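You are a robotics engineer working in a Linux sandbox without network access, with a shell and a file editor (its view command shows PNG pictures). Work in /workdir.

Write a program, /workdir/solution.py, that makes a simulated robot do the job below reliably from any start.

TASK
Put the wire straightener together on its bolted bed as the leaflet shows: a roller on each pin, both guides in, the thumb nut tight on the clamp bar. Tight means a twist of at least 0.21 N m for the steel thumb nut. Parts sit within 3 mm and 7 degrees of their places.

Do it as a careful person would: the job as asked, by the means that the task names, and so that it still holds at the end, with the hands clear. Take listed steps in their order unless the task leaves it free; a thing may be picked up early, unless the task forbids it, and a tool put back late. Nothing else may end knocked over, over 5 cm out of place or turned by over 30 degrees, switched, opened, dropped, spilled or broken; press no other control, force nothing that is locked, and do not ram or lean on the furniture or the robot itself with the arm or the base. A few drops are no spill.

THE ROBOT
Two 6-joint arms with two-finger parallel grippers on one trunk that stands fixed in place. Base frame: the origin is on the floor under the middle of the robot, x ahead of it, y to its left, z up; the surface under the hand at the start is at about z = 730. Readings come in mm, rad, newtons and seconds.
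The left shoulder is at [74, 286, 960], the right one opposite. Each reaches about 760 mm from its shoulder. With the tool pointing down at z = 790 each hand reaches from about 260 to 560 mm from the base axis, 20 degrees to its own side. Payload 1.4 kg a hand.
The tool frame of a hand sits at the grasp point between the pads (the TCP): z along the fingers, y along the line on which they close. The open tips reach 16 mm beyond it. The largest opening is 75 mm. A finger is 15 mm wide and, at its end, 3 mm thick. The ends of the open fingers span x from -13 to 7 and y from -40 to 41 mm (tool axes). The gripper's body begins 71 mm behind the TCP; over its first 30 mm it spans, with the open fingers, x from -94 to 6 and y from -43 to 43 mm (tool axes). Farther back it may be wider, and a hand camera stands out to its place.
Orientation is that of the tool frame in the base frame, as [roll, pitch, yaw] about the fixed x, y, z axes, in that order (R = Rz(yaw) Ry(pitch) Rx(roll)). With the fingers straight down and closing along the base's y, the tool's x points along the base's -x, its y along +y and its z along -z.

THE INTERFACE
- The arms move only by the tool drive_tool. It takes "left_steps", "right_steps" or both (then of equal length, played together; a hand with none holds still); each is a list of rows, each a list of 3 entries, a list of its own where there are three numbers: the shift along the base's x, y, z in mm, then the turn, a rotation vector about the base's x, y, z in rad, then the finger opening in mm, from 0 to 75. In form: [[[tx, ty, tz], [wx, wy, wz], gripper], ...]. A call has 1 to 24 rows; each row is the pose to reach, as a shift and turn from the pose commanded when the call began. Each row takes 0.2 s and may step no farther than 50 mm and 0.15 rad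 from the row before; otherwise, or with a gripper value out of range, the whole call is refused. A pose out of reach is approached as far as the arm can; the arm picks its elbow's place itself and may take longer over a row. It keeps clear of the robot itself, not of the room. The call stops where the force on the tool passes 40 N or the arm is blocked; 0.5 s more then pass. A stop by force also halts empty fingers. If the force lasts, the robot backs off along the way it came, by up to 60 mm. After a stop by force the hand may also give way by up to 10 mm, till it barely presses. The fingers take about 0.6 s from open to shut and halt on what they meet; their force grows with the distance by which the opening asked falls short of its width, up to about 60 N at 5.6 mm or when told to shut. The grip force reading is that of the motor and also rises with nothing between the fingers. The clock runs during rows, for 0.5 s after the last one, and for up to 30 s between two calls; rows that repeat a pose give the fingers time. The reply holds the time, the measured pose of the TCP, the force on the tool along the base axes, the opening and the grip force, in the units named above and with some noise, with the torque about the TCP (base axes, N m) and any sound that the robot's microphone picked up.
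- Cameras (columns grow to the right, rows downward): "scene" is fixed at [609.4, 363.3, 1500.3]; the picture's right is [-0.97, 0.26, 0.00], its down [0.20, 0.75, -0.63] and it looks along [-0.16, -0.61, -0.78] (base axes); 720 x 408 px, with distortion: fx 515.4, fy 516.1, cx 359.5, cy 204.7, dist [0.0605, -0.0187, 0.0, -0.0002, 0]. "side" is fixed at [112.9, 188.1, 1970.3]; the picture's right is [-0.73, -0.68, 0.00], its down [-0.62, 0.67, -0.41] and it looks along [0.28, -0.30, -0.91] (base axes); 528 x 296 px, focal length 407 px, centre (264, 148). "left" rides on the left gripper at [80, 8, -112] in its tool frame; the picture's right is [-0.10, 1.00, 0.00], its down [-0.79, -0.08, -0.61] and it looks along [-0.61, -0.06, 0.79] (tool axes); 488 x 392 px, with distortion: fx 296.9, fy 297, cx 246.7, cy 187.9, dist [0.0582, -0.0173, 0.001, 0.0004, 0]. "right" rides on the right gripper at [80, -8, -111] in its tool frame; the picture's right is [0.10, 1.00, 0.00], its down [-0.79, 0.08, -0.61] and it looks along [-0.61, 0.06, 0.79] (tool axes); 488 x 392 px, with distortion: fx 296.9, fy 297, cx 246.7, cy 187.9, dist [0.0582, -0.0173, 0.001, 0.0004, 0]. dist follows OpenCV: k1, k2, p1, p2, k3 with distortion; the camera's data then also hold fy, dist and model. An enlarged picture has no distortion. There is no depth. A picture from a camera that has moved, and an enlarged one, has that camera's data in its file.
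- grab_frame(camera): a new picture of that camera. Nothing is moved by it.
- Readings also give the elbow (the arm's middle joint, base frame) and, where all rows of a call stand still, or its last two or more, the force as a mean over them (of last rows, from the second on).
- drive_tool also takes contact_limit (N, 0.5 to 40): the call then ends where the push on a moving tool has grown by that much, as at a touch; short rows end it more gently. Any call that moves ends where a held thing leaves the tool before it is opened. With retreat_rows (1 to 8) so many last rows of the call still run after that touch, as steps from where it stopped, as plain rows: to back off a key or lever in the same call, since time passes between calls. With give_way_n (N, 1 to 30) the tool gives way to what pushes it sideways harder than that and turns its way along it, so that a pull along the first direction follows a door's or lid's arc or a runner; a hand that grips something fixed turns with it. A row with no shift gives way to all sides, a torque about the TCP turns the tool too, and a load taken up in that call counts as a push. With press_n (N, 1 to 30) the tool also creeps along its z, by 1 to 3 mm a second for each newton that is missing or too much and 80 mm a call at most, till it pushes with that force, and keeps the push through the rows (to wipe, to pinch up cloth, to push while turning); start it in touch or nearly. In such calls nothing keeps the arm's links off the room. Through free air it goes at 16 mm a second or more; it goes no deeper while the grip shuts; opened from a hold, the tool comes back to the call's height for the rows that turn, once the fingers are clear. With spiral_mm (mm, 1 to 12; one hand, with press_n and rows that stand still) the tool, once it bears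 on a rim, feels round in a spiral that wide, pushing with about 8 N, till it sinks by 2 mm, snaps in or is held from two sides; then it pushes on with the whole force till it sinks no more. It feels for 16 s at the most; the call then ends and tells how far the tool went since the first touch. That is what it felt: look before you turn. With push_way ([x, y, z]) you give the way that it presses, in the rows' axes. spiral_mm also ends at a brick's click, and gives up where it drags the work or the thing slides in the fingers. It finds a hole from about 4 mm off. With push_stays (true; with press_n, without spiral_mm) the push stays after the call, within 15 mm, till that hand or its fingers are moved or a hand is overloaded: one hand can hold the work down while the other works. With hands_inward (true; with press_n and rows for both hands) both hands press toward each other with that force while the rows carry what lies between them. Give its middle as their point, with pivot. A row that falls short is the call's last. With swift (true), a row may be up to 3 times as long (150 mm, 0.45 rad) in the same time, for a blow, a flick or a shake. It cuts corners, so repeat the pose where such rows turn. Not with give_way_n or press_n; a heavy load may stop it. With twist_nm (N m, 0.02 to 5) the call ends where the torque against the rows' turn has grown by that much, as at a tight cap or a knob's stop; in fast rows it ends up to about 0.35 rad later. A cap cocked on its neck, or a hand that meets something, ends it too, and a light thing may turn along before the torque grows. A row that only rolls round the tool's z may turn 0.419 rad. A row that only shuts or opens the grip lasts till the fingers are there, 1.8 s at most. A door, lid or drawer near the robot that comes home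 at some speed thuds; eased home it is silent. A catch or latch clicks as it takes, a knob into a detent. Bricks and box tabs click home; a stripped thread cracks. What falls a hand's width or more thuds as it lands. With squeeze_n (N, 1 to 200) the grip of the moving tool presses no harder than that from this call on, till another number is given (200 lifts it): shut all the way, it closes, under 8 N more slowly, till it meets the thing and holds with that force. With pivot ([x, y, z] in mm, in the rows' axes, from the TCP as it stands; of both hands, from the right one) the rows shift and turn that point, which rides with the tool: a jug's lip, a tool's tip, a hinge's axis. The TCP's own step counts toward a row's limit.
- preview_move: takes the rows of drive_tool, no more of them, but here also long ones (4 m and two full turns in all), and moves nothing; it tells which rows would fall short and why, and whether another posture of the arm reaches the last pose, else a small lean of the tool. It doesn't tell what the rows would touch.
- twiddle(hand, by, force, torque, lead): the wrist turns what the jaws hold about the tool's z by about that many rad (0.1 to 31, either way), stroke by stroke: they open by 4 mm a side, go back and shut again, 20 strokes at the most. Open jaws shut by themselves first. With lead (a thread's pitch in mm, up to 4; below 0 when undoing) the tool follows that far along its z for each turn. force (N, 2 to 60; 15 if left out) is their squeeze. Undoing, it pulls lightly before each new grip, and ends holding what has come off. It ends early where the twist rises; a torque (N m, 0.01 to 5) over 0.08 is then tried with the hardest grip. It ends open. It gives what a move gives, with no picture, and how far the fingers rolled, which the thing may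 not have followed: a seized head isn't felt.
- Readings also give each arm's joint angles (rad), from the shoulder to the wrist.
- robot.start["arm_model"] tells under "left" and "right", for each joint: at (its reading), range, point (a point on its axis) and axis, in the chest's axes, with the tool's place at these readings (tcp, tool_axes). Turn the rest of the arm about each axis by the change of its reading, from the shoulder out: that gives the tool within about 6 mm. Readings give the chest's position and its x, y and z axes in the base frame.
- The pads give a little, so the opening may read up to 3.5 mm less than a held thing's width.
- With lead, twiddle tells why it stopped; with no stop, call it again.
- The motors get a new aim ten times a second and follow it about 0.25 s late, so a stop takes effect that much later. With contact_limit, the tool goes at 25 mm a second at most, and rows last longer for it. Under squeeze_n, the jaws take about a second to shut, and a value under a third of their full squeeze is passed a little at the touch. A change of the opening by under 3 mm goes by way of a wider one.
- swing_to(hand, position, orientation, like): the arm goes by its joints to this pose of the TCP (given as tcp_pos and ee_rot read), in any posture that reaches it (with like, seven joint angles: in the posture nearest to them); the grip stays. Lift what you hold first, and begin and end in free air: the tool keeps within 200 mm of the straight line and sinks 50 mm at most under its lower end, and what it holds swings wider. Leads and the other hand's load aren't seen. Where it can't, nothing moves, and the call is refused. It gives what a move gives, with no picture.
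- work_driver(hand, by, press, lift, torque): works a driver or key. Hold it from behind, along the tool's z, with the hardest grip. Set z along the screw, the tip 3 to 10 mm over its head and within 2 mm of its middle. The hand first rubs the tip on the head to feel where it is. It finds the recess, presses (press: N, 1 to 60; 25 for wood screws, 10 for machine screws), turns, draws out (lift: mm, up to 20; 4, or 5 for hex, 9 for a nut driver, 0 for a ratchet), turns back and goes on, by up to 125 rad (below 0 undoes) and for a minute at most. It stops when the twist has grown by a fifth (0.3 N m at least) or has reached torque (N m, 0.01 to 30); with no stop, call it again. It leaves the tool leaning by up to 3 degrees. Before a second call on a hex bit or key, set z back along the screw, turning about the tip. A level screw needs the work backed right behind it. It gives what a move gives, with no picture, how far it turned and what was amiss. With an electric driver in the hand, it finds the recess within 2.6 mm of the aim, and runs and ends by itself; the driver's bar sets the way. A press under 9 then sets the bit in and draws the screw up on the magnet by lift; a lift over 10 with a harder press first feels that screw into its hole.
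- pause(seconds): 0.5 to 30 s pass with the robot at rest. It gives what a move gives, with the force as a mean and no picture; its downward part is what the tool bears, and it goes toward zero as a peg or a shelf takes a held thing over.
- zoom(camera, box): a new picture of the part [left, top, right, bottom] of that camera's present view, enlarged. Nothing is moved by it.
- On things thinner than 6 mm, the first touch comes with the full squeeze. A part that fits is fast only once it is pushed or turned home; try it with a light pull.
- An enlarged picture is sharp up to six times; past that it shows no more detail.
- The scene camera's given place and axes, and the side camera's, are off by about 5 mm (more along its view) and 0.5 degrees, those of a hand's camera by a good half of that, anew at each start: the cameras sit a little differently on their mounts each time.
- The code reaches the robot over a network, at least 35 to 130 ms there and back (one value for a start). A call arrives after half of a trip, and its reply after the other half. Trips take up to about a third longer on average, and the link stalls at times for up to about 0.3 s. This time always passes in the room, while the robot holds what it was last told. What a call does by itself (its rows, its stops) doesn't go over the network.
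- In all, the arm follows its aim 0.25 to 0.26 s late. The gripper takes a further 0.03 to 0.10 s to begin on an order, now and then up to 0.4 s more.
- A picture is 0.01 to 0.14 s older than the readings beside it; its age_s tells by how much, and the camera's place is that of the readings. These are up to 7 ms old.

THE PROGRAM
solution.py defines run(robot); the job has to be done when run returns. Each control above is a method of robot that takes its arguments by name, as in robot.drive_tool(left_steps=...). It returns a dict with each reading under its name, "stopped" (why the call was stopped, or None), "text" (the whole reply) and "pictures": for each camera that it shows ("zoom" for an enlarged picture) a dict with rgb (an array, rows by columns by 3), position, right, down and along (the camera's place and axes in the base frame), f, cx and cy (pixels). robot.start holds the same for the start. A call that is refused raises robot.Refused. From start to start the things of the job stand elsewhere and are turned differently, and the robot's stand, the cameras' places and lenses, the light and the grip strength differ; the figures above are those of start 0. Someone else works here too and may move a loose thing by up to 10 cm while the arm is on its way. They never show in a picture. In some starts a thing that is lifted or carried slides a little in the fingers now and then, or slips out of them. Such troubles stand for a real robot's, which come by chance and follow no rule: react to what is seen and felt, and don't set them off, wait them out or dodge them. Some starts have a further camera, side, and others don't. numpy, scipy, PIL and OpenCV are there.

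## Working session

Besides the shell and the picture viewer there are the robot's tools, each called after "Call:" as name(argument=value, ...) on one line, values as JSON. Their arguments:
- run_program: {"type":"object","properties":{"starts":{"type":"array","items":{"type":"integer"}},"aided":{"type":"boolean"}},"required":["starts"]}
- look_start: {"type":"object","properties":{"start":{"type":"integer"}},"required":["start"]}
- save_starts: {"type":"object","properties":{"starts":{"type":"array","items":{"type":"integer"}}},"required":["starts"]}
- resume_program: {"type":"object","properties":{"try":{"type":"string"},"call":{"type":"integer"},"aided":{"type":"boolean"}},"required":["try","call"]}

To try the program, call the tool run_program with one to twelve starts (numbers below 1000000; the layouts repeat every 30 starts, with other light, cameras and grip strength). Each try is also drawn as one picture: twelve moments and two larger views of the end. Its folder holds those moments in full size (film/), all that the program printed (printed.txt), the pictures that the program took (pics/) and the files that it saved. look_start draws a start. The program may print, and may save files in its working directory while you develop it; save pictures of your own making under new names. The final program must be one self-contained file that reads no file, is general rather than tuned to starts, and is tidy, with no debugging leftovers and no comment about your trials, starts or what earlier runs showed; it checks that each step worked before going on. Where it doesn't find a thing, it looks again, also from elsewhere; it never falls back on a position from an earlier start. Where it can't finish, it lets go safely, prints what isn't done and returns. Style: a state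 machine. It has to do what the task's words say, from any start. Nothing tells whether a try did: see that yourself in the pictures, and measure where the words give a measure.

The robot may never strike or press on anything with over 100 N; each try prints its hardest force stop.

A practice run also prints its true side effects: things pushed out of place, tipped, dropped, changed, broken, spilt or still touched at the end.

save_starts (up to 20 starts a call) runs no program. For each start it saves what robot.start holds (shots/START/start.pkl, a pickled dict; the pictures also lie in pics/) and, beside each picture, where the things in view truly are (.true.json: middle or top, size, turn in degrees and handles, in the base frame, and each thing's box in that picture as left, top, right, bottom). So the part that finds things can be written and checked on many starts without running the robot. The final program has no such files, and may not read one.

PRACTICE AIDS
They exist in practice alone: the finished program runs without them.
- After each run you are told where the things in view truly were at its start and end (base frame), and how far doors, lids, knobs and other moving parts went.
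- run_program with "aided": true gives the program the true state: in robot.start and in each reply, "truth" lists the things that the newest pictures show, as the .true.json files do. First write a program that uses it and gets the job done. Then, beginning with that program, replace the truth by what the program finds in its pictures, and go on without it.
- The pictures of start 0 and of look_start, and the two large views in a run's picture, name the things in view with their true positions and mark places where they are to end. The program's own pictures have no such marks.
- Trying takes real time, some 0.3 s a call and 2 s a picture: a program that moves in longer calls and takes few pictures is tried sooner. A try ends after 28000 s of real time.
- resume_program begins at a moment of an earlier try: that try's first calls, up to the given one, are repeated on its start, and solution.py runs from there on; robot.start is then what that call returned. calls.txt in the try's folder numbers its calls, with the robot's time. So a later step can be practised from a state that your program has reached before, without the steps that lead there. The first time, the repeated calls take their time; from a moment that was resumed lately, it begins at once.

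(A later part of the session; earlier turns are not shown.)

```bash
cd /workdir && cat src/p5_*.py src/p6_*.py
```

```text
# ---------------------------------------------------------------------------- the arms

FLIP = np.diag([-1.0, 1, -1, 1])        # the tool pointing down, its camera toward -x
REST = shift(200, 0, 35) @ FLIP         # where a hand waits, seen from its shoulder
SHOULDERS = {"left": (60, 300, 960), "right": (60, -300, 960)}
UPPER_ARM, FOREARM, WRIST, FLANGE = 264, (245, 60), 74, (44, 166.3)
LINKS = [(shift(0, 0, 0), Z), (shift(20, 0, 0), Y),
         (shift(0, 0, UPPER_ARM) @ about(Y, -np.pi / 2), Y),
         (shift(FOREARM[0], 0, FOREARM[1]) @ about(Y, -np.pi / 2), Y),
         (shift(0, 0, -WRIST), X), (shift(0, 0, 0), -Z)]
JOINT_RANGES = np.array([(-2.5, 2.5), (-1.53, 2.05), (0.3, 3.0), (-1.51, 1.51), (-1.51, 1.51),
                         (-2.05, 2.05)])
LONGEST_SPAN = 514                      # from the shoulder to the wrist
YAW_PLAY = 0.13 * DEG                   # the first joint's backlash, which no reading shows
FRICTION = np.array([0.08, 0.2, 0.18, 0.5, 0.38, 0.4]) * DEG   # how far each joint trails its aim


class Setback(Exception):
    """A step did not work out."""


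def joint_frames(joints):
    """The frames of the six joints and of the tool, seen from the shoulder."""
    frames = [np.eye(4)]
    for (link, axis), angle in zip(LINKS, np.moveaxis(joints, -1, 0)):
        frames.append(frames[-1] @ link @ about(axis, angle))
    return frames[1:] + [frames[-1] @ shift(-FLANGE[0], 0, -FLANGE[1]) @ FLIP]


def forward(joints):
    return joint_frames(joints)[-1]


def backward(tools):
    """Joint angles for tool poses seen from the shoulder, and the span that each takes."""
    wrist = (tools @ (-FLANGE[0], 0, -FLANGE[1], 1))[..., :3]
    yaw = np.arctan2(wrist[..., 1], wrist[..., 0])
    way = (about(Z, -yaw) @ tools)[..., :3, 2]
    pitch, side = np.arctan2(way[..., 0], -way[..., 2]), np.arcsin(np.clip(way[..., 1], -1, 1))
    rest = about(X, -side) @ about(Y, pitch) @ about(Z, -yaw) @ tools @ FLIP
    out = np.hypot(wrist[..., 0], wrist[..., 1]) - 20 - WRIST * np.sin(pitch)
    up = wrist[..., 2] + WRIST * np.cos(pitch)
    span, forearm = np.hypot(out, up), np.hypot(*FOREARM)
    bend = np.arccos(np.clip((span ** 2 - UPPER_ARM ** 2 - forearm ** 2) / (2 * UPPER_ARM * forearm),
                             -1, 1))
    rise = np.arctan2(up, out) + np.arctan2(forearm * np.sin(bend), UPPER_ARM + forearm * np.cos(bend))
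    elbow = bend + np.arctan2(FOREARM[1], FOREARM[0])
    roll = -np.arctan2(rest[..., 1, 0], rest[..., 0, 0])
    return np.stack([yaw, np.pi / 2 - rise, elbow, np.pi / 2 + rise - elbow - pitch, side, roll],
                    -1), span


def eased(count):
    """Shares of a way for so many rows, starting and ending softly."""
    return (1 - np.cos(np.arange(1, count + 1) / count * np.pi)) / 2


def rows_needed(twist, pace, turn=0.13):
    return max(1, int(np.ceil(1.57 * max(norm(twist[:3]) / pace, norm(twist[3:]) / turn))))


class Arm:
    """One arm: where its hand truly is, and how to get it to a pose in spite of soft joints."""

    def __init__(self, robot, side):
        self.robot, self.side = robot, side
        self.shoulder = shift(SHOULDERS[side])
        self.errors = np.zeros(18)      # joint zeros, the shoulder's place, the hand's place
        self.local = np.eye(4)          # what the last picture of the bed left unexplained
        self.sightings = []
        self.command = self.reading_in(robot.start)
        self.joints = backward(self.command)[0]
        self.slack = 0.0                # where the first joint stands in its backlash
        self.sag = np.zeros(6)          # how far each joint comes to rest short of its aim
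        self.sag_doubt = 9.0            # the variance of that, over that of a single stop
        self.command_known = True
        self.opening = 75.0
        self.load = np.empty((0, 3))    # the corners of what it holds, in the tool frame
        self.rests = []                 # the poses in which it can wait, the outermost last
        self.parked = None              # the one in which it waits
        self.other = None
        self.shunned = []               # poses in which the present step has gone wrong
        self.reply = robot.start
        self.lens = View(robot.start["pictures"][side])
        self.read_mount = inv(shift(SHOULDERS[side]) @ self.command) @ self.lens.read_pose
        self.mount = self.read_mount

    # ---- where the hand is

    def reading_in(self, reply):
        rotation = Rotation.from_euler("xyz", reply[self.side + "_ee_rot"]).as_matrix()
        return pose_of(rotation, np.subtract(reply[self.side + "_tcp_pos"], SHOULDERS[self.side]))

    def note(self, reading):
        joints = backward(reading)[0]
        self.slack = np.clip(self.slack + joints[0] - self.joints[0], -YAW_PLAY, YAW_PLAY)
        self.joints = joints

    @property
    def links(self):
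        return self.joints - np.eye(6)[0] * self.slack

    @property
    def gap(self):
        """The measured opening of the fingers."""
        return self.reply[self.side + "_opening"]

    def model(self, links, errors):
        return (self.shoulder @ motion(errors[6:12]) @ forward(links + errors[:6])
                @ motion(errors[12:]))

    def tool_at(self, links):
        return self.local @ self.model(links, self.errors)

    @property
    def tool(self):
        return self.tool_at(self.links)

    def links_for(self, tools):
        origin = self.local @ self.shoulder @ motion(self.errors[6:12])
        joints, span = backward(inv(origin) @ tools @ inv(motion(self.errors[12:])))
        return joints - self.errors[:6], span

    def within_reach(self, tool, span=LONGEST_SPAN):
        """The pose, drawn in toward the shoulder as far as it is out of reach."""
        for _ in range(3):
            inward = (self.shoulder[:3, 3] - tool[:3, 3]) * (1, 1, 0)
            tool = shift(inward / norm(inward) * max(0, self.links_for(tool)[1] - span)) @ tool
        return tool

    def learn_place(self, tool, trust):
        """Takes in that the hand is truly at this pose, and fits the arm's errors anew."""
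        near = [s for s in self.sightings if norm(s[0] - self.links) < 6 * DEG]
        self.sightings = [s for s in self.sightings if not any(s is n for n in near[1:])]
        self.sightings.append((self.links, tool, trust))
        links, tools, trusts = (np.array(column) for column in zip(*self.sightings))
        doubt = np.r_[np.full(6, 3.5 * DEG), spread(14, 2, 0.1, 0.6), spread(1, 1, 0.4, 0.4)]

        def misses(errors):
            now = self.model(links, errors)
            turns = Rotation.from_matrix(now[:, :3, :3] @ tools[:, :3, :3].transpose(0, 2, 1))
            off = np.c_[now[:, :3, 3] - tools[:, :3, 3], turns.as_rotvec()] / spread(1, 1, 0.3, 0.3)
            return np.r_[(off * trusts[:, None]).ravel(), errors / doubt]

        self.errors = least_squares(misses, self.errors, x_scale=doubt, loss="soft_l1",
                                    f_scale=2, max_nfev=8).x
        self.local = tool @ inv(self.model(self.links, self.errors))

    # ---- its camera

    def picture(self, points=None, most=3):
        """A picture from the hand's camera; an enlarged one if points to be shown are given."""
        if points is None:
            view = View(self.robot.grab_frame(camera=self.side)["pictures"][self.side])
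        else:
            self.lens.pose = self.tool @ self.mount
            box = self.lens.box_round(points, most)
            view = View(self.robot.zoom(camera=self.side, box=box)["pictures"]["zoom"])
        self.note(inv(shift(SHOULDERS[self.side])) @ view.read_pose @ inv(self.read_mount))
        view.pose = self.tool @ self.mount
        return view

    def find_fingers(self, view):
        """Measures how the camera sits on the hand, by the outline of the open fingers."""
        view = view.seen_from(view.pose @ inv(self.read_mount))
        outline = finger_outline(self.gap)
        _, _, slide = best_slides(view, view.edge_maps(1.5), outline, [np.eye(4)], 22, 1)[0]
        start = shift(view.pose[:3, :2] @ slide / view.scale(np.zeros(3)))
        found = fit(view, outline, np.eye(4), spread(4, 4, 0.3, 0.3), (3, 2, 2, 1.4, 1), start)
        if found.support > 0.6:
            self.mount = inv(found.pose) @ self.read_mount
        return found.support > 0.6

    # ---- moving

    def send(self, aims, **options):
        """Drives through poses as the motors read them."""
        rows = []
        for aim in aims:
            last = rows[-1] if rows else self.command
            step = between(last, aim)
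            count = int(max(norm(step[:3]) / 48, norm(step[3:]) / 0.145)) + 1
            rows += [motion(step * (i + 1) / count, last[:3, 3]) @ last for i in range(count)]
        for first in range(0, len(rows), 24):
            twists = [between(self.command, row) for row in rows[first:first + 24]]
            steps = [[twist[:3].tolist(), twist[3:].tolist(), self.opening] for twist in twists]
            self.reply = self.robot.drive_tool(**{self.side + "_steps": steps}, **options)
            self.note(self.reading_in(self.reply))
            if self.reply["stopped"] or "out of reach" in self.reply["text"]:
                self.command, self.command_known = forward(self.joints + self.sag), False
                if self.reply["stopped"] or norm(twists) > 1e-6:
                    raise Setback(self.reply["stopped"] or f"the {self.side} arm falls short")
                return
            self.command = rows[first:first + 24][-1]

    def follow(self, tools, rest=2, free=True):
        """Takes the hand through poses, one to a row. Each joint is aimed as far ahead as its
        friction holds it back; in free air its sag is learnt from where it stops."""
        links = np.vstack([self.links, self.links_for(np.array(tools))[0]])
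        rows = np.arange(1, len(links))
        heading = links[np.minimum(rows + 1, rows[-1])] - links[np.maximum(rows - 6, 0)]
        heading = np.clip(heading / (0.08 * DEG), -1, 1)
        aims = links[1:] + self.sag + heading * FRICTION
        aims[:, 0] += heading[:, 0] * YAW_PLAY + (1 - abs(heading[:, 0])) * self.slack
        margin = 0 if self.command_known else 3 * DEG
        aims = np.clip(aims, *(JOINT_RANGES + (margin, -margin)).T)
        self.send(forward(np.vstack([aims] + [aims[-1:]] * rest)))
        if free and not self.command_known:
            self.command, self.command_known = forward(aims[-1] + self.links - links[-1]), True
        elif free:
            self.sag_doubt += 0.2 + abs(links[-1] - links[0]).max() / (15 * DEG)
            gain = self.sag_doubt / (self.sag_doubt + 1)
            self.sag += gain * np.clip(links[-1] - self.links, -0.03, 0.03)
            self.sag_doubt *= 1 - gain

    def glide(self, goal, pace=12, rest=2, free=True):
        """Goes straight to a pose, by at most pace mm a row."""
        start = self.tool
        twist = between(start, goal)
        tools = [motion(twist * share, start[:3, 3]) @ start
                 for share in eased(rows_needed(twist, pace))]
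        self.follow([self.within_reach(tool) for tool in tools], rest, free)

    def trace(self, poses, pace=2.5, turn=0.06):
        """Goes slowly from pose to pose, in touch with the work."""
        tools = []
        for start, end in zip(poses, poses[1:]):
            twist = between(start, end)
            count = int(max(norm(twist[:3]) / pace, norm(twist[3:]) / turn, 1)) + 1
            tools += [motion(twist * (i + 1) / count, start[:3, 3]) @ start for i in range(count)]
        self.follow([self.within_reach(tool) for tool in tools], free=False)

    def clear(self, tool, room, extra=0):
        """The pose, moved up and away till the hand and its load are clear of everything."""
        points = apply(tool, np.vstack([hand_points(self.opening), self.load]))
        up = max(0, CARRY_HEIGHT + extra - points[:, 2].min())
        aside = max(0, room.wall_y + 6 + extra - points[:, 1].min())
        ahead = max(0, 6 + extra - room.stand.distance(points + up * Z).min())
        return self.within_reach(shift(room.base[:3, 0] * ahead + (0, aside, up)) @ tool, LONGEST_SPAN - 7)

    def travel(self, goal, room, extra=0):
        """Swings over everything on the table to the nearest clear pose to a goal."""
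        self.local, self.parked = np.eye(4), None
        ends = np.array([self.clear(self.tool, room), self.clear(goal, room, extra)])
        way = np.linspace(*self.links_for(ends)[0], 14)[1:-1]
        bulge = 14 * min(1, norm(between(*ends)[:3]) / 150)
        way = [self.clear(self.tool_at(links), room, extra + bulge * min(i + 1, 12 - i, 3) / 3)
               for i, links in enumerate(way)]
        path = [self.tool, ends[0], *way, ends[1]]
        twists = [between(*pair) for pair in zip(path, path[1:])]
        rows = np.cumsum([0] + [max(norm(t[:3]) / 42, norm(t[3:]) / 0.135, 1e-6) for t in twists])
        places = np.interp(eased(int(1.57 * rows[-1]) + 2) * rows[-1], rows, np.arange(len(path)))
        legs = np.minimum(places.astype(int), len(twists) - 1)
        self.follow([motion(twists[leg] * (place - leg), path[leg][:3, 3]) @ path[leg]
                     for leg, place in zip(legs, places)])

    def sparing_yaw(self, goal, point):
        """The goal, leant about a point so that the first joint need not turn by a hair."""
        change = self.links_for(goal)[0][0] - self.links[0]
        if abs(change) > 0.3 * DEG:
            return goal
        wrist = apply(goal, (-FLANGE[0], 0, -FLANGE[1]))
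        outward = (wrist - self.shoulder[:3, 3]) * (1, 1, 0)
        return motion(np.r_[0, 0, 0, outward * change / (wrist - point)[2]], point) @ goal

    def settle(self, goal, point, tolerance, pace=12, tries=3):
        """Goes to a pose and corrects until a point that rides with the hand is in its place."""
        for _ in range(tries):
            aim = self.sparing_yaw(goal, point)
            self.glide(aim, pace)
            if norm(twist_of(self.tool @ inv(aim), point)[:3] * (1, 1, 0.6)) < tolerance:
                break

    def set_fingers(self, opening, **options):
        self.opening = float(np.clip(opening, 0, 75))
        self.sag_doubt += 1
        self.send([self.command] * 2, **options)


# ---------------------------------------------------------------------------- planning

CARRY_HEIGHT = 70                       # nothing on the table or the bed stands taller
PINCH = np.array([2, 0, 10.5])          # where the pads take a thing, in the tool frame
FINGERTIP = np.array([(FINGER_FRONT, 0, 16), (-4.4, 0, 16), (-27.6, 0, -12.45)])
FINGER_SKIN = np.minimum(np.vstack([solid.skin(step) for solid, step in zip(FINGER, (5, 9, 14, 22))]),
                         (99, 99, FINGERTIP[0, 2]))
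BODY_SKIN = np.vstack([solid.skin(22) for solid in HAND_BODY]
                      + [solid.skin(11) for solid in CAMERA_BODY])
PICK_ROOM, RELEASE_ROOM = 8, 6          # how much wider than a thing the fingers open round it
AZIMUTHS, TILTS = np.arange(0, 360, 10) * DEG, np.arange(-45, 56, 5) * DEG
ARMS_APART = 200


def hand_points(opening):
    finger = FINGER_SKIN + (0, opening / 2, 0)
    return np.vstack([finger, finger * (1, -1, 1), BODY_SKIN])


def facing(azimuth, tilt):
    """The hand with its fingers leaning by tilt toward an azimuth, closing level."""
    return about(Z, azimuth) @ about(Y, -np.asarray(tilt)) @ FLIP


@dataclass
class Room:
    """What stands round the table."""
    near_edge: float
    right_edge: float
    base: np.ndarray

    def __post_init__(self):
        self.wall_y = self.right_edge - 8
        wall = cuboid((-900, 900), (self.wall_y - 300, self.wall_y), (-100, 900))
        self.stand = cuboid((-300, 165), (-600, 600), (0, 870)).moved(self.base)
        self.solids = [wall, self.stand]

    def on_table(self, points, rim=0):
        return (points[..., 0] > self.near_edge + rim) & (points[..., 1] > self.right_edge + rim)


def crowding(tools, opening, solids):
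    """A cost for how near the hand comes to solids at each pose; infinite where it meets one."""
    points = hand_points(opening)
    margins = 0.3 + 0.045 * np.maximum(0, norm(points[:, ::2] - PINCH[::2], axis=1) - 12)
    placed = np.einsum("nij,pj->npi", tools[:, :3, :3], points) + tools[:, None, :3, 3]
    over_table = (placed[..., 2] - margins).min(1, where=points[:, 2] < -20, initial=99)
    cost = np.where((over_table < 0) | (placed[..., 2].min(1) < 0), np.inf, np.exp(-over_table / 3))
    for solid in solids:
        low, high = solid.corners.min(0) - 16, solid.corners.max(0) + 16
        if not len(tools) or (tools[:, :3, 3].min(0) - high).max() > 220 \
                or (low - tools[:, :3, 3].max(0)).max() > 220:
            continue
        poses, close = np.nonzero(placed[..., 2] < high[2])
        near = placed[poses, close]
        inside = ((near > low) & (near < high)).all(1)
        clear = np.full(len(tools), 99.0)
        np.minimum.at(clear, poses[inside], solid.distance(near[inside]) - margins[close[inside]])
        cost += np.where(clear < 0, np.inf, 1.5 * np.exp(-np.maximum(clear, 0) / 3))
    return cost


def elbow_room(arm, tools):
    """How far, seen from above, an arm keeps at each pose from the other, which makes way."""
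    wrist, shoulder = (tools @ (-FLANGE[0], 0, -FLANGE[1], 1))[..., :2], arm.shoulder[:2, 3]
    start, end = apply(arm.other.rests[-1] @ inv(REST), [(-90, 0, 0), (245, 0, 0)])[:, :2]
    way = end - start
    points = np.array([shoulder + share * (wrist - shoulder) for share in (0.7, 0.85, 1)]) - start
    return norm(points - np.clip(points @ way / (way @ way), 0, 1)[..., None] * way, axis=-1).min(0)


def strain(arm, tools):
    """A cost for how awkward each pose is for an arm; infinite where it is out of reach."""
    links, span = arm.links_for(tools)
    room = np.minimum(links - JOINT_RANGES[:, 0], JOINT_RANGES[:, 1] - links).min(-1)
    tilt = np.arctan2(-tools[..., 2, 0], -tools[..., 2, 2])
    spare = LONGEST_SPAN - 3 - span
    apart = elbow_room(arm, tools) - ARMS_APART
    cost = ((np.maximum(0, span - 480) / 22) ** 2 + 6 * np.exp(-np.maximum(spare, 0) / 3)
            + 2 * np.exp(-np.maximum(room, 0) / (5 * DEG)) + ((tilt - 12 * DEG) / (28 * DEG)) ** 2
            + 0.3 * links[..., 5] ** 2 + links[..., 4] ** 2 + 4 * np.exp(-np.maximum(apart, 0) / 15))
    for tool in arm.shunned:
        cost += 3 * np.exp(-(((tools - tool)[..., :3, :] / (0.3, 0.3, 0.3, 60)) ** 2).sum((-2, -1)))
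    unable = (spare < 0) | (room < 2.5 * DEG) | (apart < 0) | (tools[..., 2, 2] > -0.45)
    return np.where(unable, np.inf, cost)


def effort(arm, tools, opening, solids, lift=0):
    """The cost of working at each pose, from which the hand has to rise by lift."""
    cost = np.maximum(strain(arm, tools), strain(arm, shift(0, 0, lift) @ tools))
    able = np.isfinite(cost)
    if able.any():
        _, first, same = np.unique(tools[able].round(3) + 0.0, axis=0, return_index=True,
                                   return_inverse=True)
        cost[able] += crowding(tools[able][first], opening, solids)[same.ravel()]
    return cost


def grips(thing, rough=False):
    """The ways to take a thing as it lies: a width, tool poses, and a cost for each pose.
    Rough ways meet a standing guide askew, which does for taking it to a better place."""
    kind, pose, corners = thing.kind, thing.pose, thing.corners
    if kind.turns == 0 and abs(pose[2, 2]) > 0.9:
        ways = [(AZIMUTHS, 0)]
    else:
        skews = (0, -15, 15, -30, 30, 45) if rough and kind is GUIDE and upright(pose) else (0,)
        ways = [(np.arctan2(axis[1], axis[0]) + (skew + np.array([-90, 90])) * DEG, abs(skew) / 6)
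                for width, axis in zip(kind.size, pose[:3, :3].T) if width < 60 and abs(axis[2]) < 0.4
                for skew in skews]
    for azimuths, cost in ways:
        length, width, _ = np.ptp(corners @ about(Z, azimuths[0])[:3, :3], axis=0)
        offsets = [0, -8, 8, -16, 16] if length > 60 else [0, -6, 6, -12, 12] if length > 34 else [0]
        azimuth, tilt, offset = np.array(list(itertools.product(azimuths, TILTS, offsets))).T
        tools = facing(azimuth, tilt)
        ahead = about(Z, azimuth)[:, :2, 0] * offset[:, None]
        tools[:, :2, 3] = thing.at[:2] + ahead - tools[:, :2, :3] @ PINCH
        low, high = corners[:, 2].min(), corners[:, 2].max()
        bite = kind.bite if abs(pose[2, 2]) > 0.9 else (high - low) / 2 + 4
        tools[:, 2, 3] = max(high - bite, 1.5) - (tools[:, 2, :3] @ FINGERTIP.T).min(1)
        yield width, tools, cost + (offset / 10) ** 2


def equivalents(kind, pose):
    """All poses in which a thing looks and works the same as in this one."""
    turns = pose @ about(Z, np.arange(0, 360, 360 / (kind.turns or 36)) * DEG)
    return np.vstack([turns, turns @ about(X, np.pi)]) if kind in (PIN, ROLLER) else turns


@dataclass
class Plan:
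    """An arm, how it holds a thing, and the pose to bring the thing to."""
    cost: float = np.inf
    arm: object = None
    width: float = 0
    grip: np.ndarray = None     # the tool's pose in the thing's frame
    goal: np.ndarray = None
    thing: Thing = None
    seat: object = None

    def __post_init__(self):
        self.start = self.thing and self.thing.pose


@dataclass
class Choice:
    """Grips of one width that an arm has on a thing: tool poses in its frame, and their costs."""
    arm: object
    width: float
    grips: np.ndarray
    costs: np.ndarray


def pick_choices(arms, thing, solids, rough=False):
    """The grips that the arms can make on a thing where it lies."""
    choices = []
    for arm, (width, tools, costs) in itertools.product(arms, list(grips(thing, rough))):
        costs = costs + effort(arm, tools, width + PICK_ROOM, solids, 18 if thing.kind is PIN else 0)
        able = np.isfinite(costs)
        if able.any():
            choices.append(Choice(arm, width, inv(thing.pose) @ tools[able], costs[able]))
    return choices


def placing_costs(choice, seat, solids):
    """The poses that a part may take in a seat, and the cost of each with each grip."""
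    goals = equivalents(seat.kind, seat.at_depth(seat.depth))
    tools = (goals[:, None] @ choice.grips).reshape(-1, 4, 4)
    costs = effort(choice.arm, tools, choice.width + RELEASE_ROOM, solids, seat.depth + 4)
    return goals, choice.costs + costs.reshape(len(goals), -1)


def best_plan(choices, thing, seat, solids):
    """The cheapest of these grips for also putting the thing in a seat."""
    best = Plan()
    for choice in choices:
        goals, costs = placing_costs(choice, seat, solids)
        goal, grip = np.unravel_index(costs.argmin(), costs.shape)
        if costs.min() < best.cost:
            best = Plan(costs.min(), choice.arm, choice.width, choice.grips[grip], goals[goal],
                        thing, seat)
    return best


def least_strain(choices, rest, poses):
    """For each pose of a part on the table, about the least cost of working on it there."""
    least = np.full(len(poses), np.inf)
    for choice in choices:
        costs = np.where((rest @ choice.grips)[:, 2, 2] < -0.45, choice.costs, np.inf)
        able = np.isfinite(costs)
        if able.any():
            costs[able] += crowding(rest @ choice.grips[able], choice.width + PICK_ROOM, [])
        for i in np.argsort(costs)[:min(10, np.isfinite(costs).sum())]:
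            least = np.minimum(least, costs[i] + strain(choice.arm, poses @ choice.grips[i]))
    return least


def stopover_plan(choices, arms, thing, seat, solids, room):
    """The best way to set a part down, with one of these grips, on a free place of the table
    from which it can go on to its seat."""
    kind = thing.kind
    spots = grid((-230, 100), (-300, 271), 30).reshape(-1, 3)
    free = np.min([solid.distance(spots + 4 * Z) for solid in solids], 0) - norm(kind.size) / 2
    able = (free > 10) & room.on_table(spots, 70)
    places = np.array([shift(spot) @ about(Z, np.arange(0, 360, 15) * DEG) for spot in spots[able]])
    alike = equivalents(kind, np.eye(4))[::1 if kind.turns else 36]
    inward = [Choice(c.arm, c.width, (alike[:, None] @ c.grips).reshape(-1, 4, 4),
                     np.tile(c.costs, len(alike))) for c in choices]
    stops = []
    for rest in kind.rests:
        onward = [Choice(arm, width, inv(rest) @ tools, costs)
                  for arm in arms for width, tools, costs in grips(Thing(kind, rest))]
        for choice in onward:
            choice.costs = placing_costs(choice, seat, solids)[1].min(0)
        poses = (places @ rest).reshape(-1, 4, 4)
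        costs = least_strain(inward, rest, poses) + np.minimum(least_strain(onward, rest, poses), 40)
        costs = costs.reshape(len(places), -1) + 3 * np.exp(-free[able, None] / 20)
        stops += [(row.min(), place[row.argmin()] @ rest) for row, place in zip(costs, places)]
    best = Plan()
    for cost, pose in sorted(stops, key=lambda stop: stop[0])[:8]:
        plan = best_plan(choices, thing, Seat(kind, pose, 0, 0), solids)
        onward = best_plan(pick_choices(arms, Thing(kind, pose), solids), thing, seat, solids)
        plan.cost += min(onward.cost, 40)
        best = min(best, plan, key=lambda plan: plan.cost)
    return best


@dataclass(eq=False)
class Seat:
    """A part's place on the bed, or a stopover on the table."""
    kind: Kind
    pose: np.ndarray
    rim: float                  # the height at which the part's underside first meets it
    depth: float                # how far the hand takes the part in before it lets go
    host: object = None         # the seat of the part that this one goes into or onto
    thing: Thing = None         # the part that was put here
    checked: bool = False       # whether it has been seen to sit right

    @property
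    def mouth(self):
        """The middle of the rim, wherever the host truly sits."""
        mouth = np.r_[self.pose[:2, 3], self.rim]
        if self.host:
            mouth[:2] = apply(self.host.thing.pose @ inv(self.host.pose), mouth)[:2]
        return mouth

    @property
    def place(self):
        """The pose in which the part is to end."""
        return pose_of(self.pose[:3, :3], np.r_[self.mouth[:2], self.pose[2, 3]])

    def at_depth(self, depth):
        """The pose of a part that has gone in so far."""
        half = abs(self.pose[2, :3]) @ self.kind.size / 2
        return pose_of(self.pose[:3, :3], self.mouth + (half - depth) * Z)


def leaflet_seats():
    """The places of all parts, in the leaflet's order; far ones come before near ones."""
    block = Seat(BLOCK, shift(2.85, 0, 18) @ about(Z, -90 * DEG), RAIL_TOP, 8)
    pins = [Seat(PIN, block.pose @ shift(hole, 13), RAIL_TOP, 14, block) for hole in BLOCK_HOLES]
    pins += [Seat(PIN, shift(hole, 31), RAIL_TOP, 14) for hole in RAIL_HOLES]
    return [block,
            Seat(BAR, shift(STUD, 32) @ about(Z, 90 * DEG), STUD_TOP, 24),
            Seat(NUT, shift(STUD, 45.5), STUD_TOP, 2),
            *pins,
            *[Seat(ROLLER, shift(pin.pose[:2, 3], 33), PIN_TOP, 12, pin) for pin in pins],
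            *[Seat(GUIDE, shift(place, 28) @ about(Z, 90 * DEG), RAIL_TOP, 14) for place in SOCKETS]]


class Search:
    """Where to aim next at a seat's mouth, given where the tries that missed it came down."""
    OFFSETS = grid((-3.5, 3.6), (-3.5, 3.6), 0.25)[..., :2].reshape(-1, 2)

    def __init__(self, play):
        self.play = play                # how far off a part may come down and still go in
        self.odds = (1 + (self.OFFSETS ** 2).sum(1) / 2.5) ** -3
        self.drift = np.zeros(2)        # how far from its aim the hand tends to come down
        self.misses = 0

    def chances(self, landings, blur):
        apart = norm((landings[:, None] - self.OFFSETS) / self.play, axis=-1)
        return 1 / (1 + np.exp((apart - 1) / blur))

    @property
    def aim(self):
        return self.OFFSETS[(self.chances(self.OFFSETS, 0.4) @ self.odds).argmax()] - self.drift

    def missed(self, landing):
        self.drift = self.drift + np.clip(0.5 * (landing - self.aim - self.drift), -1, 1)
        self.odds = self.odds * (1 - 0.92 * self.chances(landing[None], 0.2)[0])
        self.misses += 1
```

```bash
cd /workdir && sed -n 1,400p src/p7_*.py
```

```text
# ---------------------------------------------------------------------------- the job

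CALIBRATION_VIEWS = [(0, 30, 0, 200), (35, 25, 0, 150), (-35, 25, 0, 150), (0, 12, 18, 130),
                     (0, 48, -15, 150)]     # azimuth, tilt, side tilt (degrees) and distance
SEARCH_SPOTS = [(x, y, 0) for x in (-190, 30) for y in (-320, -110, 90, 280)]
MOST_SETBACKS = 8                           # for one part
MOST_MISSES = 12                            # of a seat's mouth, with one grip
THREAD_PITCH, NUT_OPENING = 1.25, 41
NUT_TWIST, NUT_HELD_TWIST = 0.45, 0.26      # N m beyond the running nut's: at one step, at two


class State(enum.Enum):
    LOCATE = enum.auto()
    CALIBRATE = enum.auto()
    SURVEY = enum.auto()
    SEARCH = enum.auto()
    CHOOSE = enum.auto()
    FIND_TOP = enum.auto()
    APPROACH = enum.auto()
    GRASP = enum.auto()
    CARRY = enum.auto()
    SET_DOWN = enum.auto()
    INSERT = enum.auto()
    LOWER = enum.auto()
    LOWER_BAR = enum.auto()
    THREAD = enum.auto()
    RELEASE = enum.auto()
    CHECK = enum.auto()
    SHOVE = enum.auto()
    TIGHTEN = enum.auto()
    INSPECT = enum.auto()
    RECOVER = enum.auto()
    FINISH = enum.auto()
    DONE = enum.auto()


class Job:
    """The state machine. Each state is a method of the same name that gives the next state, or
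    raises a Setback, which leads to RECOVER."""

    def __init__(self, robot):
        self.robot = robot
        self.arms = [Arm(robot, side) for side in SHOULDERS]
        self.arms[1].other, self.arms[0].other = self.arms
        self.room = None
        self.scene = None
        self.seats = leaflet_seats()
        self.loose = []                 # the things that stand on the table or in the rack
        self.fallen = set()             # the kinds of which one may have fallen over
        self.plan = Plan()
        self.hold = np.eye(4)           # the held thing's pose in the tool frame
        self.probe = None
        self.tight = False
        self.setbacks = collections.Counter()

    def work(self):
        state = State.LOCATE
        while state is not State.DONE:
            state = self.step(state)

    def step(self, state):
        try:
            return getattr(self, state.name.lower())()
        except (Setback, self.robot.Refused) as setback:
            print(f"Setback in {state.name}: {setback}")
            self.note_setback()
            return State.DONE if state is State.FINISH else State.RECOVER

    def note_setback(self, weight=1):
        """Counts a setback against the present step, and steers later plans off the failed one."""
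        self.setbacks[self.next_seat] += weight
        if self.plan.grip is not None:
            self.plan.arm.shunned += [pose @ self.plan.grip for pose in (self.plan.start, self.plan.goal)]

    # ---- what is where

    @property
    def next_seat(self):
        return next((seat for seat in self.seats
                     if not seat.checked or seat.kind is NUT and not self.tight), None)

    @property
    def things(self):
        return self.loose + [seat.thing for seat in self.seats if seat.thing]

    def solids(self, without=None):
        return [solid for thing in self.things if thing is not without for solid in thing.solids()]

    def obstacles(self, without=None):
        return BED.solids + self.room.solids + self.solids(without)

    def scene_view(self, box=None):
        if box is None:
            view = View(self.robot.grab_frame(camera="scene")["pictures"]["scene"])
        else:
            view = View(self.robot.zoom(camera="scene", box=box)["pictures"]["zoom"])
        view.pose = self.scene.pose @ inv(self.scene.read_pose) @ view.read_pose
        view.table = table_colour(view, self.things)
        return view

    def hand_view(self, arm, points=None):
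        view = arm.picture(points)
        view.screens = [solid.moved(arm.tool) for solid in hand_solids(arm.gap)[:-2]]
        view.table = table_colour(view, self.things)
        return view

    def hand_by_bed(self, arm, wide=False):
        """Looks at the bed. Gives the view from where the hand truly is, and the bed's fit."""
        view = self.hand_view(arm)
        held = self.plan.thing.kind.shape.placed(arm.tool @ self.hold) if len(arm.load) else []
        view.screens += held
        screened, believed = view.behind(self.solids()), view.pose
        found = Fit(np.eye(4)) if wide else find_camera(screened, spread(3, 3, 1, 1))
        if found.support < 0.55:
            screened.pose = believed
            found = find_camera(screened, spread(15, 15, 4, 4), wide=True)
        view.pose = screened.pose
        view.screens = [solid.moved(view.pose @ inv(believed)) for solid in view.screens]
        return view, found

    def sight_bed(self, arm, wide=False):
        """Corrects the arm's place by the bed, if that shows. Gives the view."""
        view, found = self.hand_by_bed(arm, wide)
        if found.support > 0.5:
            arm.learn_place(view.pose @ inv(arm.mount), min(1, 0.5 / found.doubt[:3].max()))
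        return view

    def sight_thing(self, arm, thing, radius):
        """Finds a thing near its known place with the hand's camera, and corrects that. Gives the view."""
        kind, first = thing.kind, radius > 6
        points = np.vstack([thing.corners + way * (radius + 6) for way in (X, -X, Y, -Y)])
        view = self.hand_view(arm, points).behind(BED.solids + self.solids(thing))
        level, lying = abs(thing.pose[2, :3]).max() > 0.999, abs(thing.pose[2, 2]) < 0.9
        turns = np.arange(0, 360, 6) if kind is GUIDE or lying else np.arange(-8, 9, 4)
        turns = turns if first and (kind.turns or lying) else [0]
        poses = [motion(np.r_[0, 0, 0, Z * turn * DEG], thing.at) @ thing.pose for turn in turns]
        seen = locate(view, kind, poses, radius, spread(4, 2, 0.1 if level else 3, 8), 6)
        if seen.score < 0.35:
            raise Setback(f"the {kind.name} is not where it was")
        alike = equivalents(kind, seen.pose)
        if kind is GUIDE and lying:
            alike = np.vstack([alike, alike @ about(X, np.pi)])
        thing.pose = min(alike, key=lambda pose: norm(between(thing.pose, pose)[3:]))
        return view

    def sight_hold(self, arm):
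        """Measures how the held thing sits in the fingers, in which it may have slid."""
        kind, centre = self.plan.thing.kind, self.hold[:3, 3]
        if not self.holding(arm):
            raise Setback(f"the {kind.name} slipped out")
        points = apply(arm.tool @ self.hold, kind.corners * 1.15 + 3 * np.sign(kind.corners))
        view = self.hand_view(arm, points).seen_from(arm.tool)
        coarse = view.excerpt(centre, norm(kind.size) / 2 + 12, 1.6)
        poses = [motion(np.r_[0, 0, 0, Y * turn * DEG], PINCH) @ self.hold for turn in range(-35, 36, 5)]
        if kind is GUIDE:
            poses += list(self.hold @ about(Z, np.arange(-45, 46, 6) * DEG))
        guesses = [shift(view.pose[:3, :2] @ slide / coarse.scale(centre) * (1, 0, 1)) @ pose
                   for _, pose, slide in best_slides(coarse, coarse.edge_maps(1.2), kind.shape, poses, 16, 3)]
        widths = (*np.geomspace(max(2, view.scale(centre) * 1.4), 1.4, 4), 1, 0.7)
        doubt = np.r_[2, 0.5, 2, np.array([1, 1 if kind is PIN else 4, 3]) * DEG]
        found = likeliest([fit(view, kind.shape, guess, doubt, widths, pivot=PINCH)
                           for guess in (self.hold, *guesses)])
        if found.support > 0.42:
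            self.hold = found.pose
            arm.load = apply(self.hold, kind.corners)

    def sight_host(self, view, seat):
        """Measures where the part truly sits that another is to go into or onto."""
        host = seat.host.thing
        doubt = spread(0.3, 0.1, 0.2, 1) if host.kind is PIN else spread(0.7, 0.2, 0.2, 1)
        found = fit(view.behind(BED.solids + self.solids(host)), host.kind.shape, seat.host.place, doubt)
        if found.support > 0.5 and found.shown > 0.3:
            host.pose = found.pose

    def sight_depth(self, arm):
        """How deep the held part is in its seat, and how far its lower end is off the middle.
        The readings can't tell that, as the hand bends under load."""
        view, found = self.hand_by_bed(arm)
        bend = 0 if found.support > 0.5 else 2.5
        seat, pose = self.plan.seat, shift(0, 0, bend) @ view.pose @ inv(arm.mount) @ self.hold
        end = apply(pose, (0, 0, -seat.kind.size[2] / 2 * np.sign(pose[2, 2])))
        return seat.rim - end[2], (end - seat.mouth)[:2]

    def sight_seat(self, view, seat):
        """The fit of a part in its seat, or else somewhere above it."""
        place, kind = seat.place, seat.kind
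        view = view.behind(BED.solids + self.solids(seat.thing))
        guesses = [shift(0, 0, up) @ place for up in np.arange(0, seat.at_depth(-2)[2, 3] - place[2, 3], 4)]
        if kind is BLOCK:
            guesses += [shift(0, out * side, 4.3) @ place @ about(Y, 5.4 * DEG * side)
                        for side in (-1, 1) for out in (2, 5, 8, 11, 14)]
        widths = (*np.geomspace(max(2, view.scale(place[:3, 3])), 1.4, 3), 1, 0.7)
        doubt = spread(1.2, 1.5, 2, 2) if kind is BLOCK else spread(0.7, 1.5, 0.1, 2)
        return likeliest([fit(view, kind.shape, guess, doubt, widths) for guess in guesses])

    def overlook(self, arm, point, azimuth, tilt=25, side=0, distance=75):
        """Takes the open hand to where its camera has a clear view of a point."""
        toward = np.arctan2(*(point - arm.shoulder[:3, 3])[1::-1])
        turn = about(Z, toward) @ about(X, side * DEG) @ facing(azimuth * DEG, tilt * DEG)
        self.bring(arm, shift(point) @ turn @ shift(30, 0, -distance), 75.0, 30)

    def examine(self, arm, seat):
        """Looks whether a part is in its seat, from other sides too if it does not seem so."""
        corners, fits = apply(seat.place, seat.kind.corners), []
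        for azimuth in (None, -30, 30):
            if azimuth is not None:
                self.overlook(arm, seat.mouth, azimuth)
            self.sight_bed(arm)
            view = self.hand_view(arm, np.vstack([corners, corners + 20 * Z]))
            sight = view.eye - seat.mouth
            if norm(sight[:2]) > 0.35 * sight[2]:
                fits.append(self.sight_seat(view, seat))
                if seated(seat, fits[-1]):
                    return fits[-1]
        return max(fits, key=lambda found: found.support, default=Fit(seat.place))

    # ---- the arms

    def lay_out_rests(self):
        """Works out where each arm can wait, from straight ahead outward as far as the wall lets it."""
        for arm, outward in zip(self.arms, (1, -1)):
            rests = arm.shoulder @ about(Z, outward * np.arange(-20, 61, 5) * DEG) @ REST
            clear = [apply(rest, BODY_SKIN)[:, 1].min() > self.room.wall_y + 22 for rest in rests]
            rests = list(rests[:max(1, np.cumprod(clear).sum())])
            arm.rests = rests[4:] or rests[-1:]

    def shade(self, arm, tool):
        """How much of the table an arm hides from the scene camera at a pose."""
        joints = [frame[:3, 3] for frame in joint_frames(arm.links_for(tool)[0])]
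        points = apply(arm.shoulder, np.linspace(joints[:-1], joints[1:], 6).reshape(-1, 3))
        points = np.vstack([points, apply(tool, BODY_SKIN[::8])])
        eye = self.scene.eye
        shadow = eye + (points - eye) * eye[2] / (eye[2] - points[:, 2:])
        beyond = (abs(shadow[:, :2] - (-50, -75)) - (250, 350)).max(1)
        return ramp(beyond, 90, -30) @ ramp(self.room.stand.distance(shadow), -20, 60)

    def park(self, arm, rest):
        if arm.parked is not rest:
            arm.opening = 75.0
            try:
                arm.travel(rest, self.room)
            except Setback:
                arm.rests = arm.rests[:-2] or arm.rests[:1]
                raise
            arm.parked = rest

    def bring(self, arm, goal, opening, extra=0):
        """Clears the other arm away, and takes this one over a goal."""
        self.park(arm.other, arm.other.rests[-1])
        arm.opening = opening
        arm.travel(goal, self.room, extra)

    def holding(self, arm):
        return arm.opening == 0 and min(self.plan.thing.kind.size) - 4 < arm.gap < self.plan.width + 2.5

    def let_go(self, arm, opening, rise):
        """Opens the fingers and takes them straight up, clear of everything."""
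        arm.load = np.empty((0, 3))
        arm.set_fingers(opening)
        start = arm.tool
        arm.glide(shift(0, 0, rise) @ start, 8, 0)
        arm.glide(arm.clear(shift(0, 0, rise) @ start, self.room), 20)

    def goal_tool(self, depth, aside=(0, 0)):
        """The tool's pose that has the held part so deep in its seat."""
        position = self.plan.seat.at_depth(depth)[:3, 3] + np.r_[aside, 0]
        return pose_of(self.plan.goal[:3, :3], position) @ inv(self.hold)

    def eased_aside(self, arm):
        """How far off the seat's middle the hand has to stay so as not to bear on its sides."""
        mouth = self.plan.seat.mouth
        return np.clip(twist_of(arm.tool @ inv(self.goal_tool(4)), mouth)[:2], -2, 2)

    def replan(self, seat):
        """Plans anew for the part in the hand: to a seat if that can be done, else to the table."""
        arm, thing, solids = self.plan.arm, self.plan.thing, self.obstacles()
        choices = [Choice(arm, arm.gap + 1, inv(self.hold)[None], np.zeros(1))]
        plan = best_plan(choices, thing, seat, solids) if seat else Plan()
        if not plan.arm:
            plan = stopover_plan(choices, self.arms, thing, self.next_seat, solids, self.room)
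        if not plan.arm:
            back = Seat(thing.kind, thing.pose, thing.corners[:, 2].min(), 0)
            plan = Plan(0, arm, arm.gap + 1, inv(self.hold), thing.pose, thing, back)
        self.plan = plan
        return State.CARRY

    def hold_changed(self):
        change = between(self.hold, inv(self.plan.grip))
        return norm(change[:3]) > 5 or norm(change[3:]) > 5 * DEG

    # ---- the states: finding and choosing

    def locate(self):
        """Finds the bed with the scene camera, and with it the frame that all places are kept in."""
        if self.setbacks:
            for arm in self.arms:
                arm.send([REST] * 3)
        scene = View(self.robot.grab_frame(camera="scene")["pictures"]["scene"])
        bed = find_bed(scene).pose
        box = scene.box_round(apply(bed, BED.solids[0].corners * 1.2))
        found = fit(View(self.robot.zoom(camera="scene", box=box)["pictures"]["zoom"]),
                    BED, bed, spread(10, 8, 0.5, 3))
        if found.support < 0.42:
            raise Setback("the bed is not in sight")
        scene.pose = inv(found.pose) @ scene.read_pose
        scene.table = table_colour(scene)
        base = inv(shift(found.pose[:2, 3], TABLE_HEIGHT) @ about(Z, yaw_of(found.pose)))
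        self.scene, self.room = scene, Room(*table_edges(scene), base)
        for arm in self.arms:
            arm.find_fingers(arm.lens)
            arm.shoulder = base @ arm.shoulder
        self.lay_out_rests()
        return State.CALIBRATE

    def calibrate(self):
        """Shows each hand the bed from several sides, to learn the errors of its arm."""
        for arm in self.arms:
            self.plan = Plan(arm=arm)
            for view in CALIBRATION_VIEWS:
                self.overlook(arm, np.zeros(3), *view)
                self.sight_bed(arm, wide=True)
            if len(arm.sightings) < 3:
                raise Setback(f"the {arm.side} hand does not see the bed")
        return State.SURVEY

    def survey(self):
        """Finds all loose things with the scene camera."""
        for arm in sorted(self.arms, key=lambda arm: arm.parked is not None):
            self.park(arm, min(arm.rests, key=lambda rest: self.shade(arm, rest)))
        self.loose = []
        self.scene = self.scene_view()
        for kind in (RACK, BLOCK, REEL):
            self.note_finds([self.scene], [kind])
        for rack in [thing for thing in self.loose if thing.kind is RACK]:
            corners = apply(rack.pose, RACK.shape.solids[0].corners * (1.5, 1.2, 1))
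            view = self.scene_view(self.scene.box_round(np.vstack([corners, corners + 50 * Z])))
            rack.pose = fit(view, RACK.shape, rack.pose, spread(3, 0.7, 0.2, 3)).pose
            fits = [fit(view.behind(rack.solids()), PIN.shape, rack.pose @ shift(hole, 20),
                        spread(1.5, 0.7, 0.5, 1)) for hole in RACK_HOLES]
            self.loose += [Thing(PIN, found.pose, found.support) for found in fits if found.support > 0.45]
        boxes = tile_boxes(self.scene, grid((-310, 230), (-450, 330), 20).reshape(-1, 3))
        tiles = [self.scene_view(box) for box in boxes]
        self.note_finds(tiles, [BLOCK, BAR, NUT, ROLLER, GUIDE])
        self.note_finds(tiles, self.fallen & {PIN})
        return State.CHOOSE

    def note_finds(self, views, kinds):
        """Adds what these views show of the kinds that are not all accounted for."""
        known = self.things
        missing = [kind for kind in kinds if sum(thing.kind is kind for thing in known) < kind.count]
        self.loose += sift([thing for view, kind in itertools.product(views, missing)
                            for thing in detect(view, kind, known, self.room, kind in self.fallen)], known)

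    def search(self):
        """Looks over the table with the hands' cameras for a part that the scene camera misses."""
        kind = self.next_seat.kind
        last = self.plan.thing.at * (1, 1, 0) if self.plan.thing else np.zeros(3)
        for spot in sorted([last, *SEARCH_SPOTS], key=lambda spot: norm(spot - last)):
            arm = min(self.arms, key=lambda arm: norm(arm.shoulder[:3, 3] - spot))
            self.overlook(arm, spot, 0, 5, distance=130)
            self.note_finds([self.hand_view(arm)], [kind])
            if any(thing.kind is kind for thing in self.loose):
                return State.CHOOSE
        raise Setback(f"no {kind.name} is to be seen")

    def choose(self):
        """Picks the next step: for a part, an arm and a grip, and if need be a stopover."""
        seat = self.next_seat
        if seat is None:
            return State.INSPECT
        if seat.thing:
            self.plan = Plan(arm=self.plan.arm, thing=seat.thing, seat=seat)
            return State.TIGHTEN if seat.checked else State.CHECK
        things = [thing for thing in self.loose if thing.kind is seat.kind]
        if not things:
            if seat.kind in self.fallen:
                return State.SEARCH
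            self.fallen.add(seat.kind)
            return State.SURVEY
        if any(thing.top_unknown for thing in things):
            return State.FIND_TOP
        in_the_way = [thing for thing in things if on_bed(thing.at)]
        plans = self.plans_for(in_the_way, seat) or self.plans_for(things, seat)
        if not plans or self.setbacks[seat] > MOST_SETBACKS:
            raise Setback(f"no {seat.kind.name} can be brought to its place")
        self.plan = min(plans, key=lambda plan: plan.cost + 0.7 * (plan.arm is not self.plan.arm))
        self.setbacks[seat] += self.plan.seat is not seat
        return State.APPROACH

    def plans_for(self, things, seat):
        """The ways to bring one of these things to a seat: straight, or else by a stopover."""
        pairs = [(thing, self.obstacles(thing)) for thing in things]
        plans = [best_plan(pick_choices([arm], thing, solids), thing, seat, solids)
                 for thing, solids in pairs for arm in self.arms]
        if not any(plan.arm for plan in plans):
            plans = [stopover_plan(pick_choices(self.arms, thing, solids, rough=True),
                                   self.arms, thing, seat, solids, self.room) for thing, solids in pairs]
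        return [plan for plan in plans if plan.arm]
```

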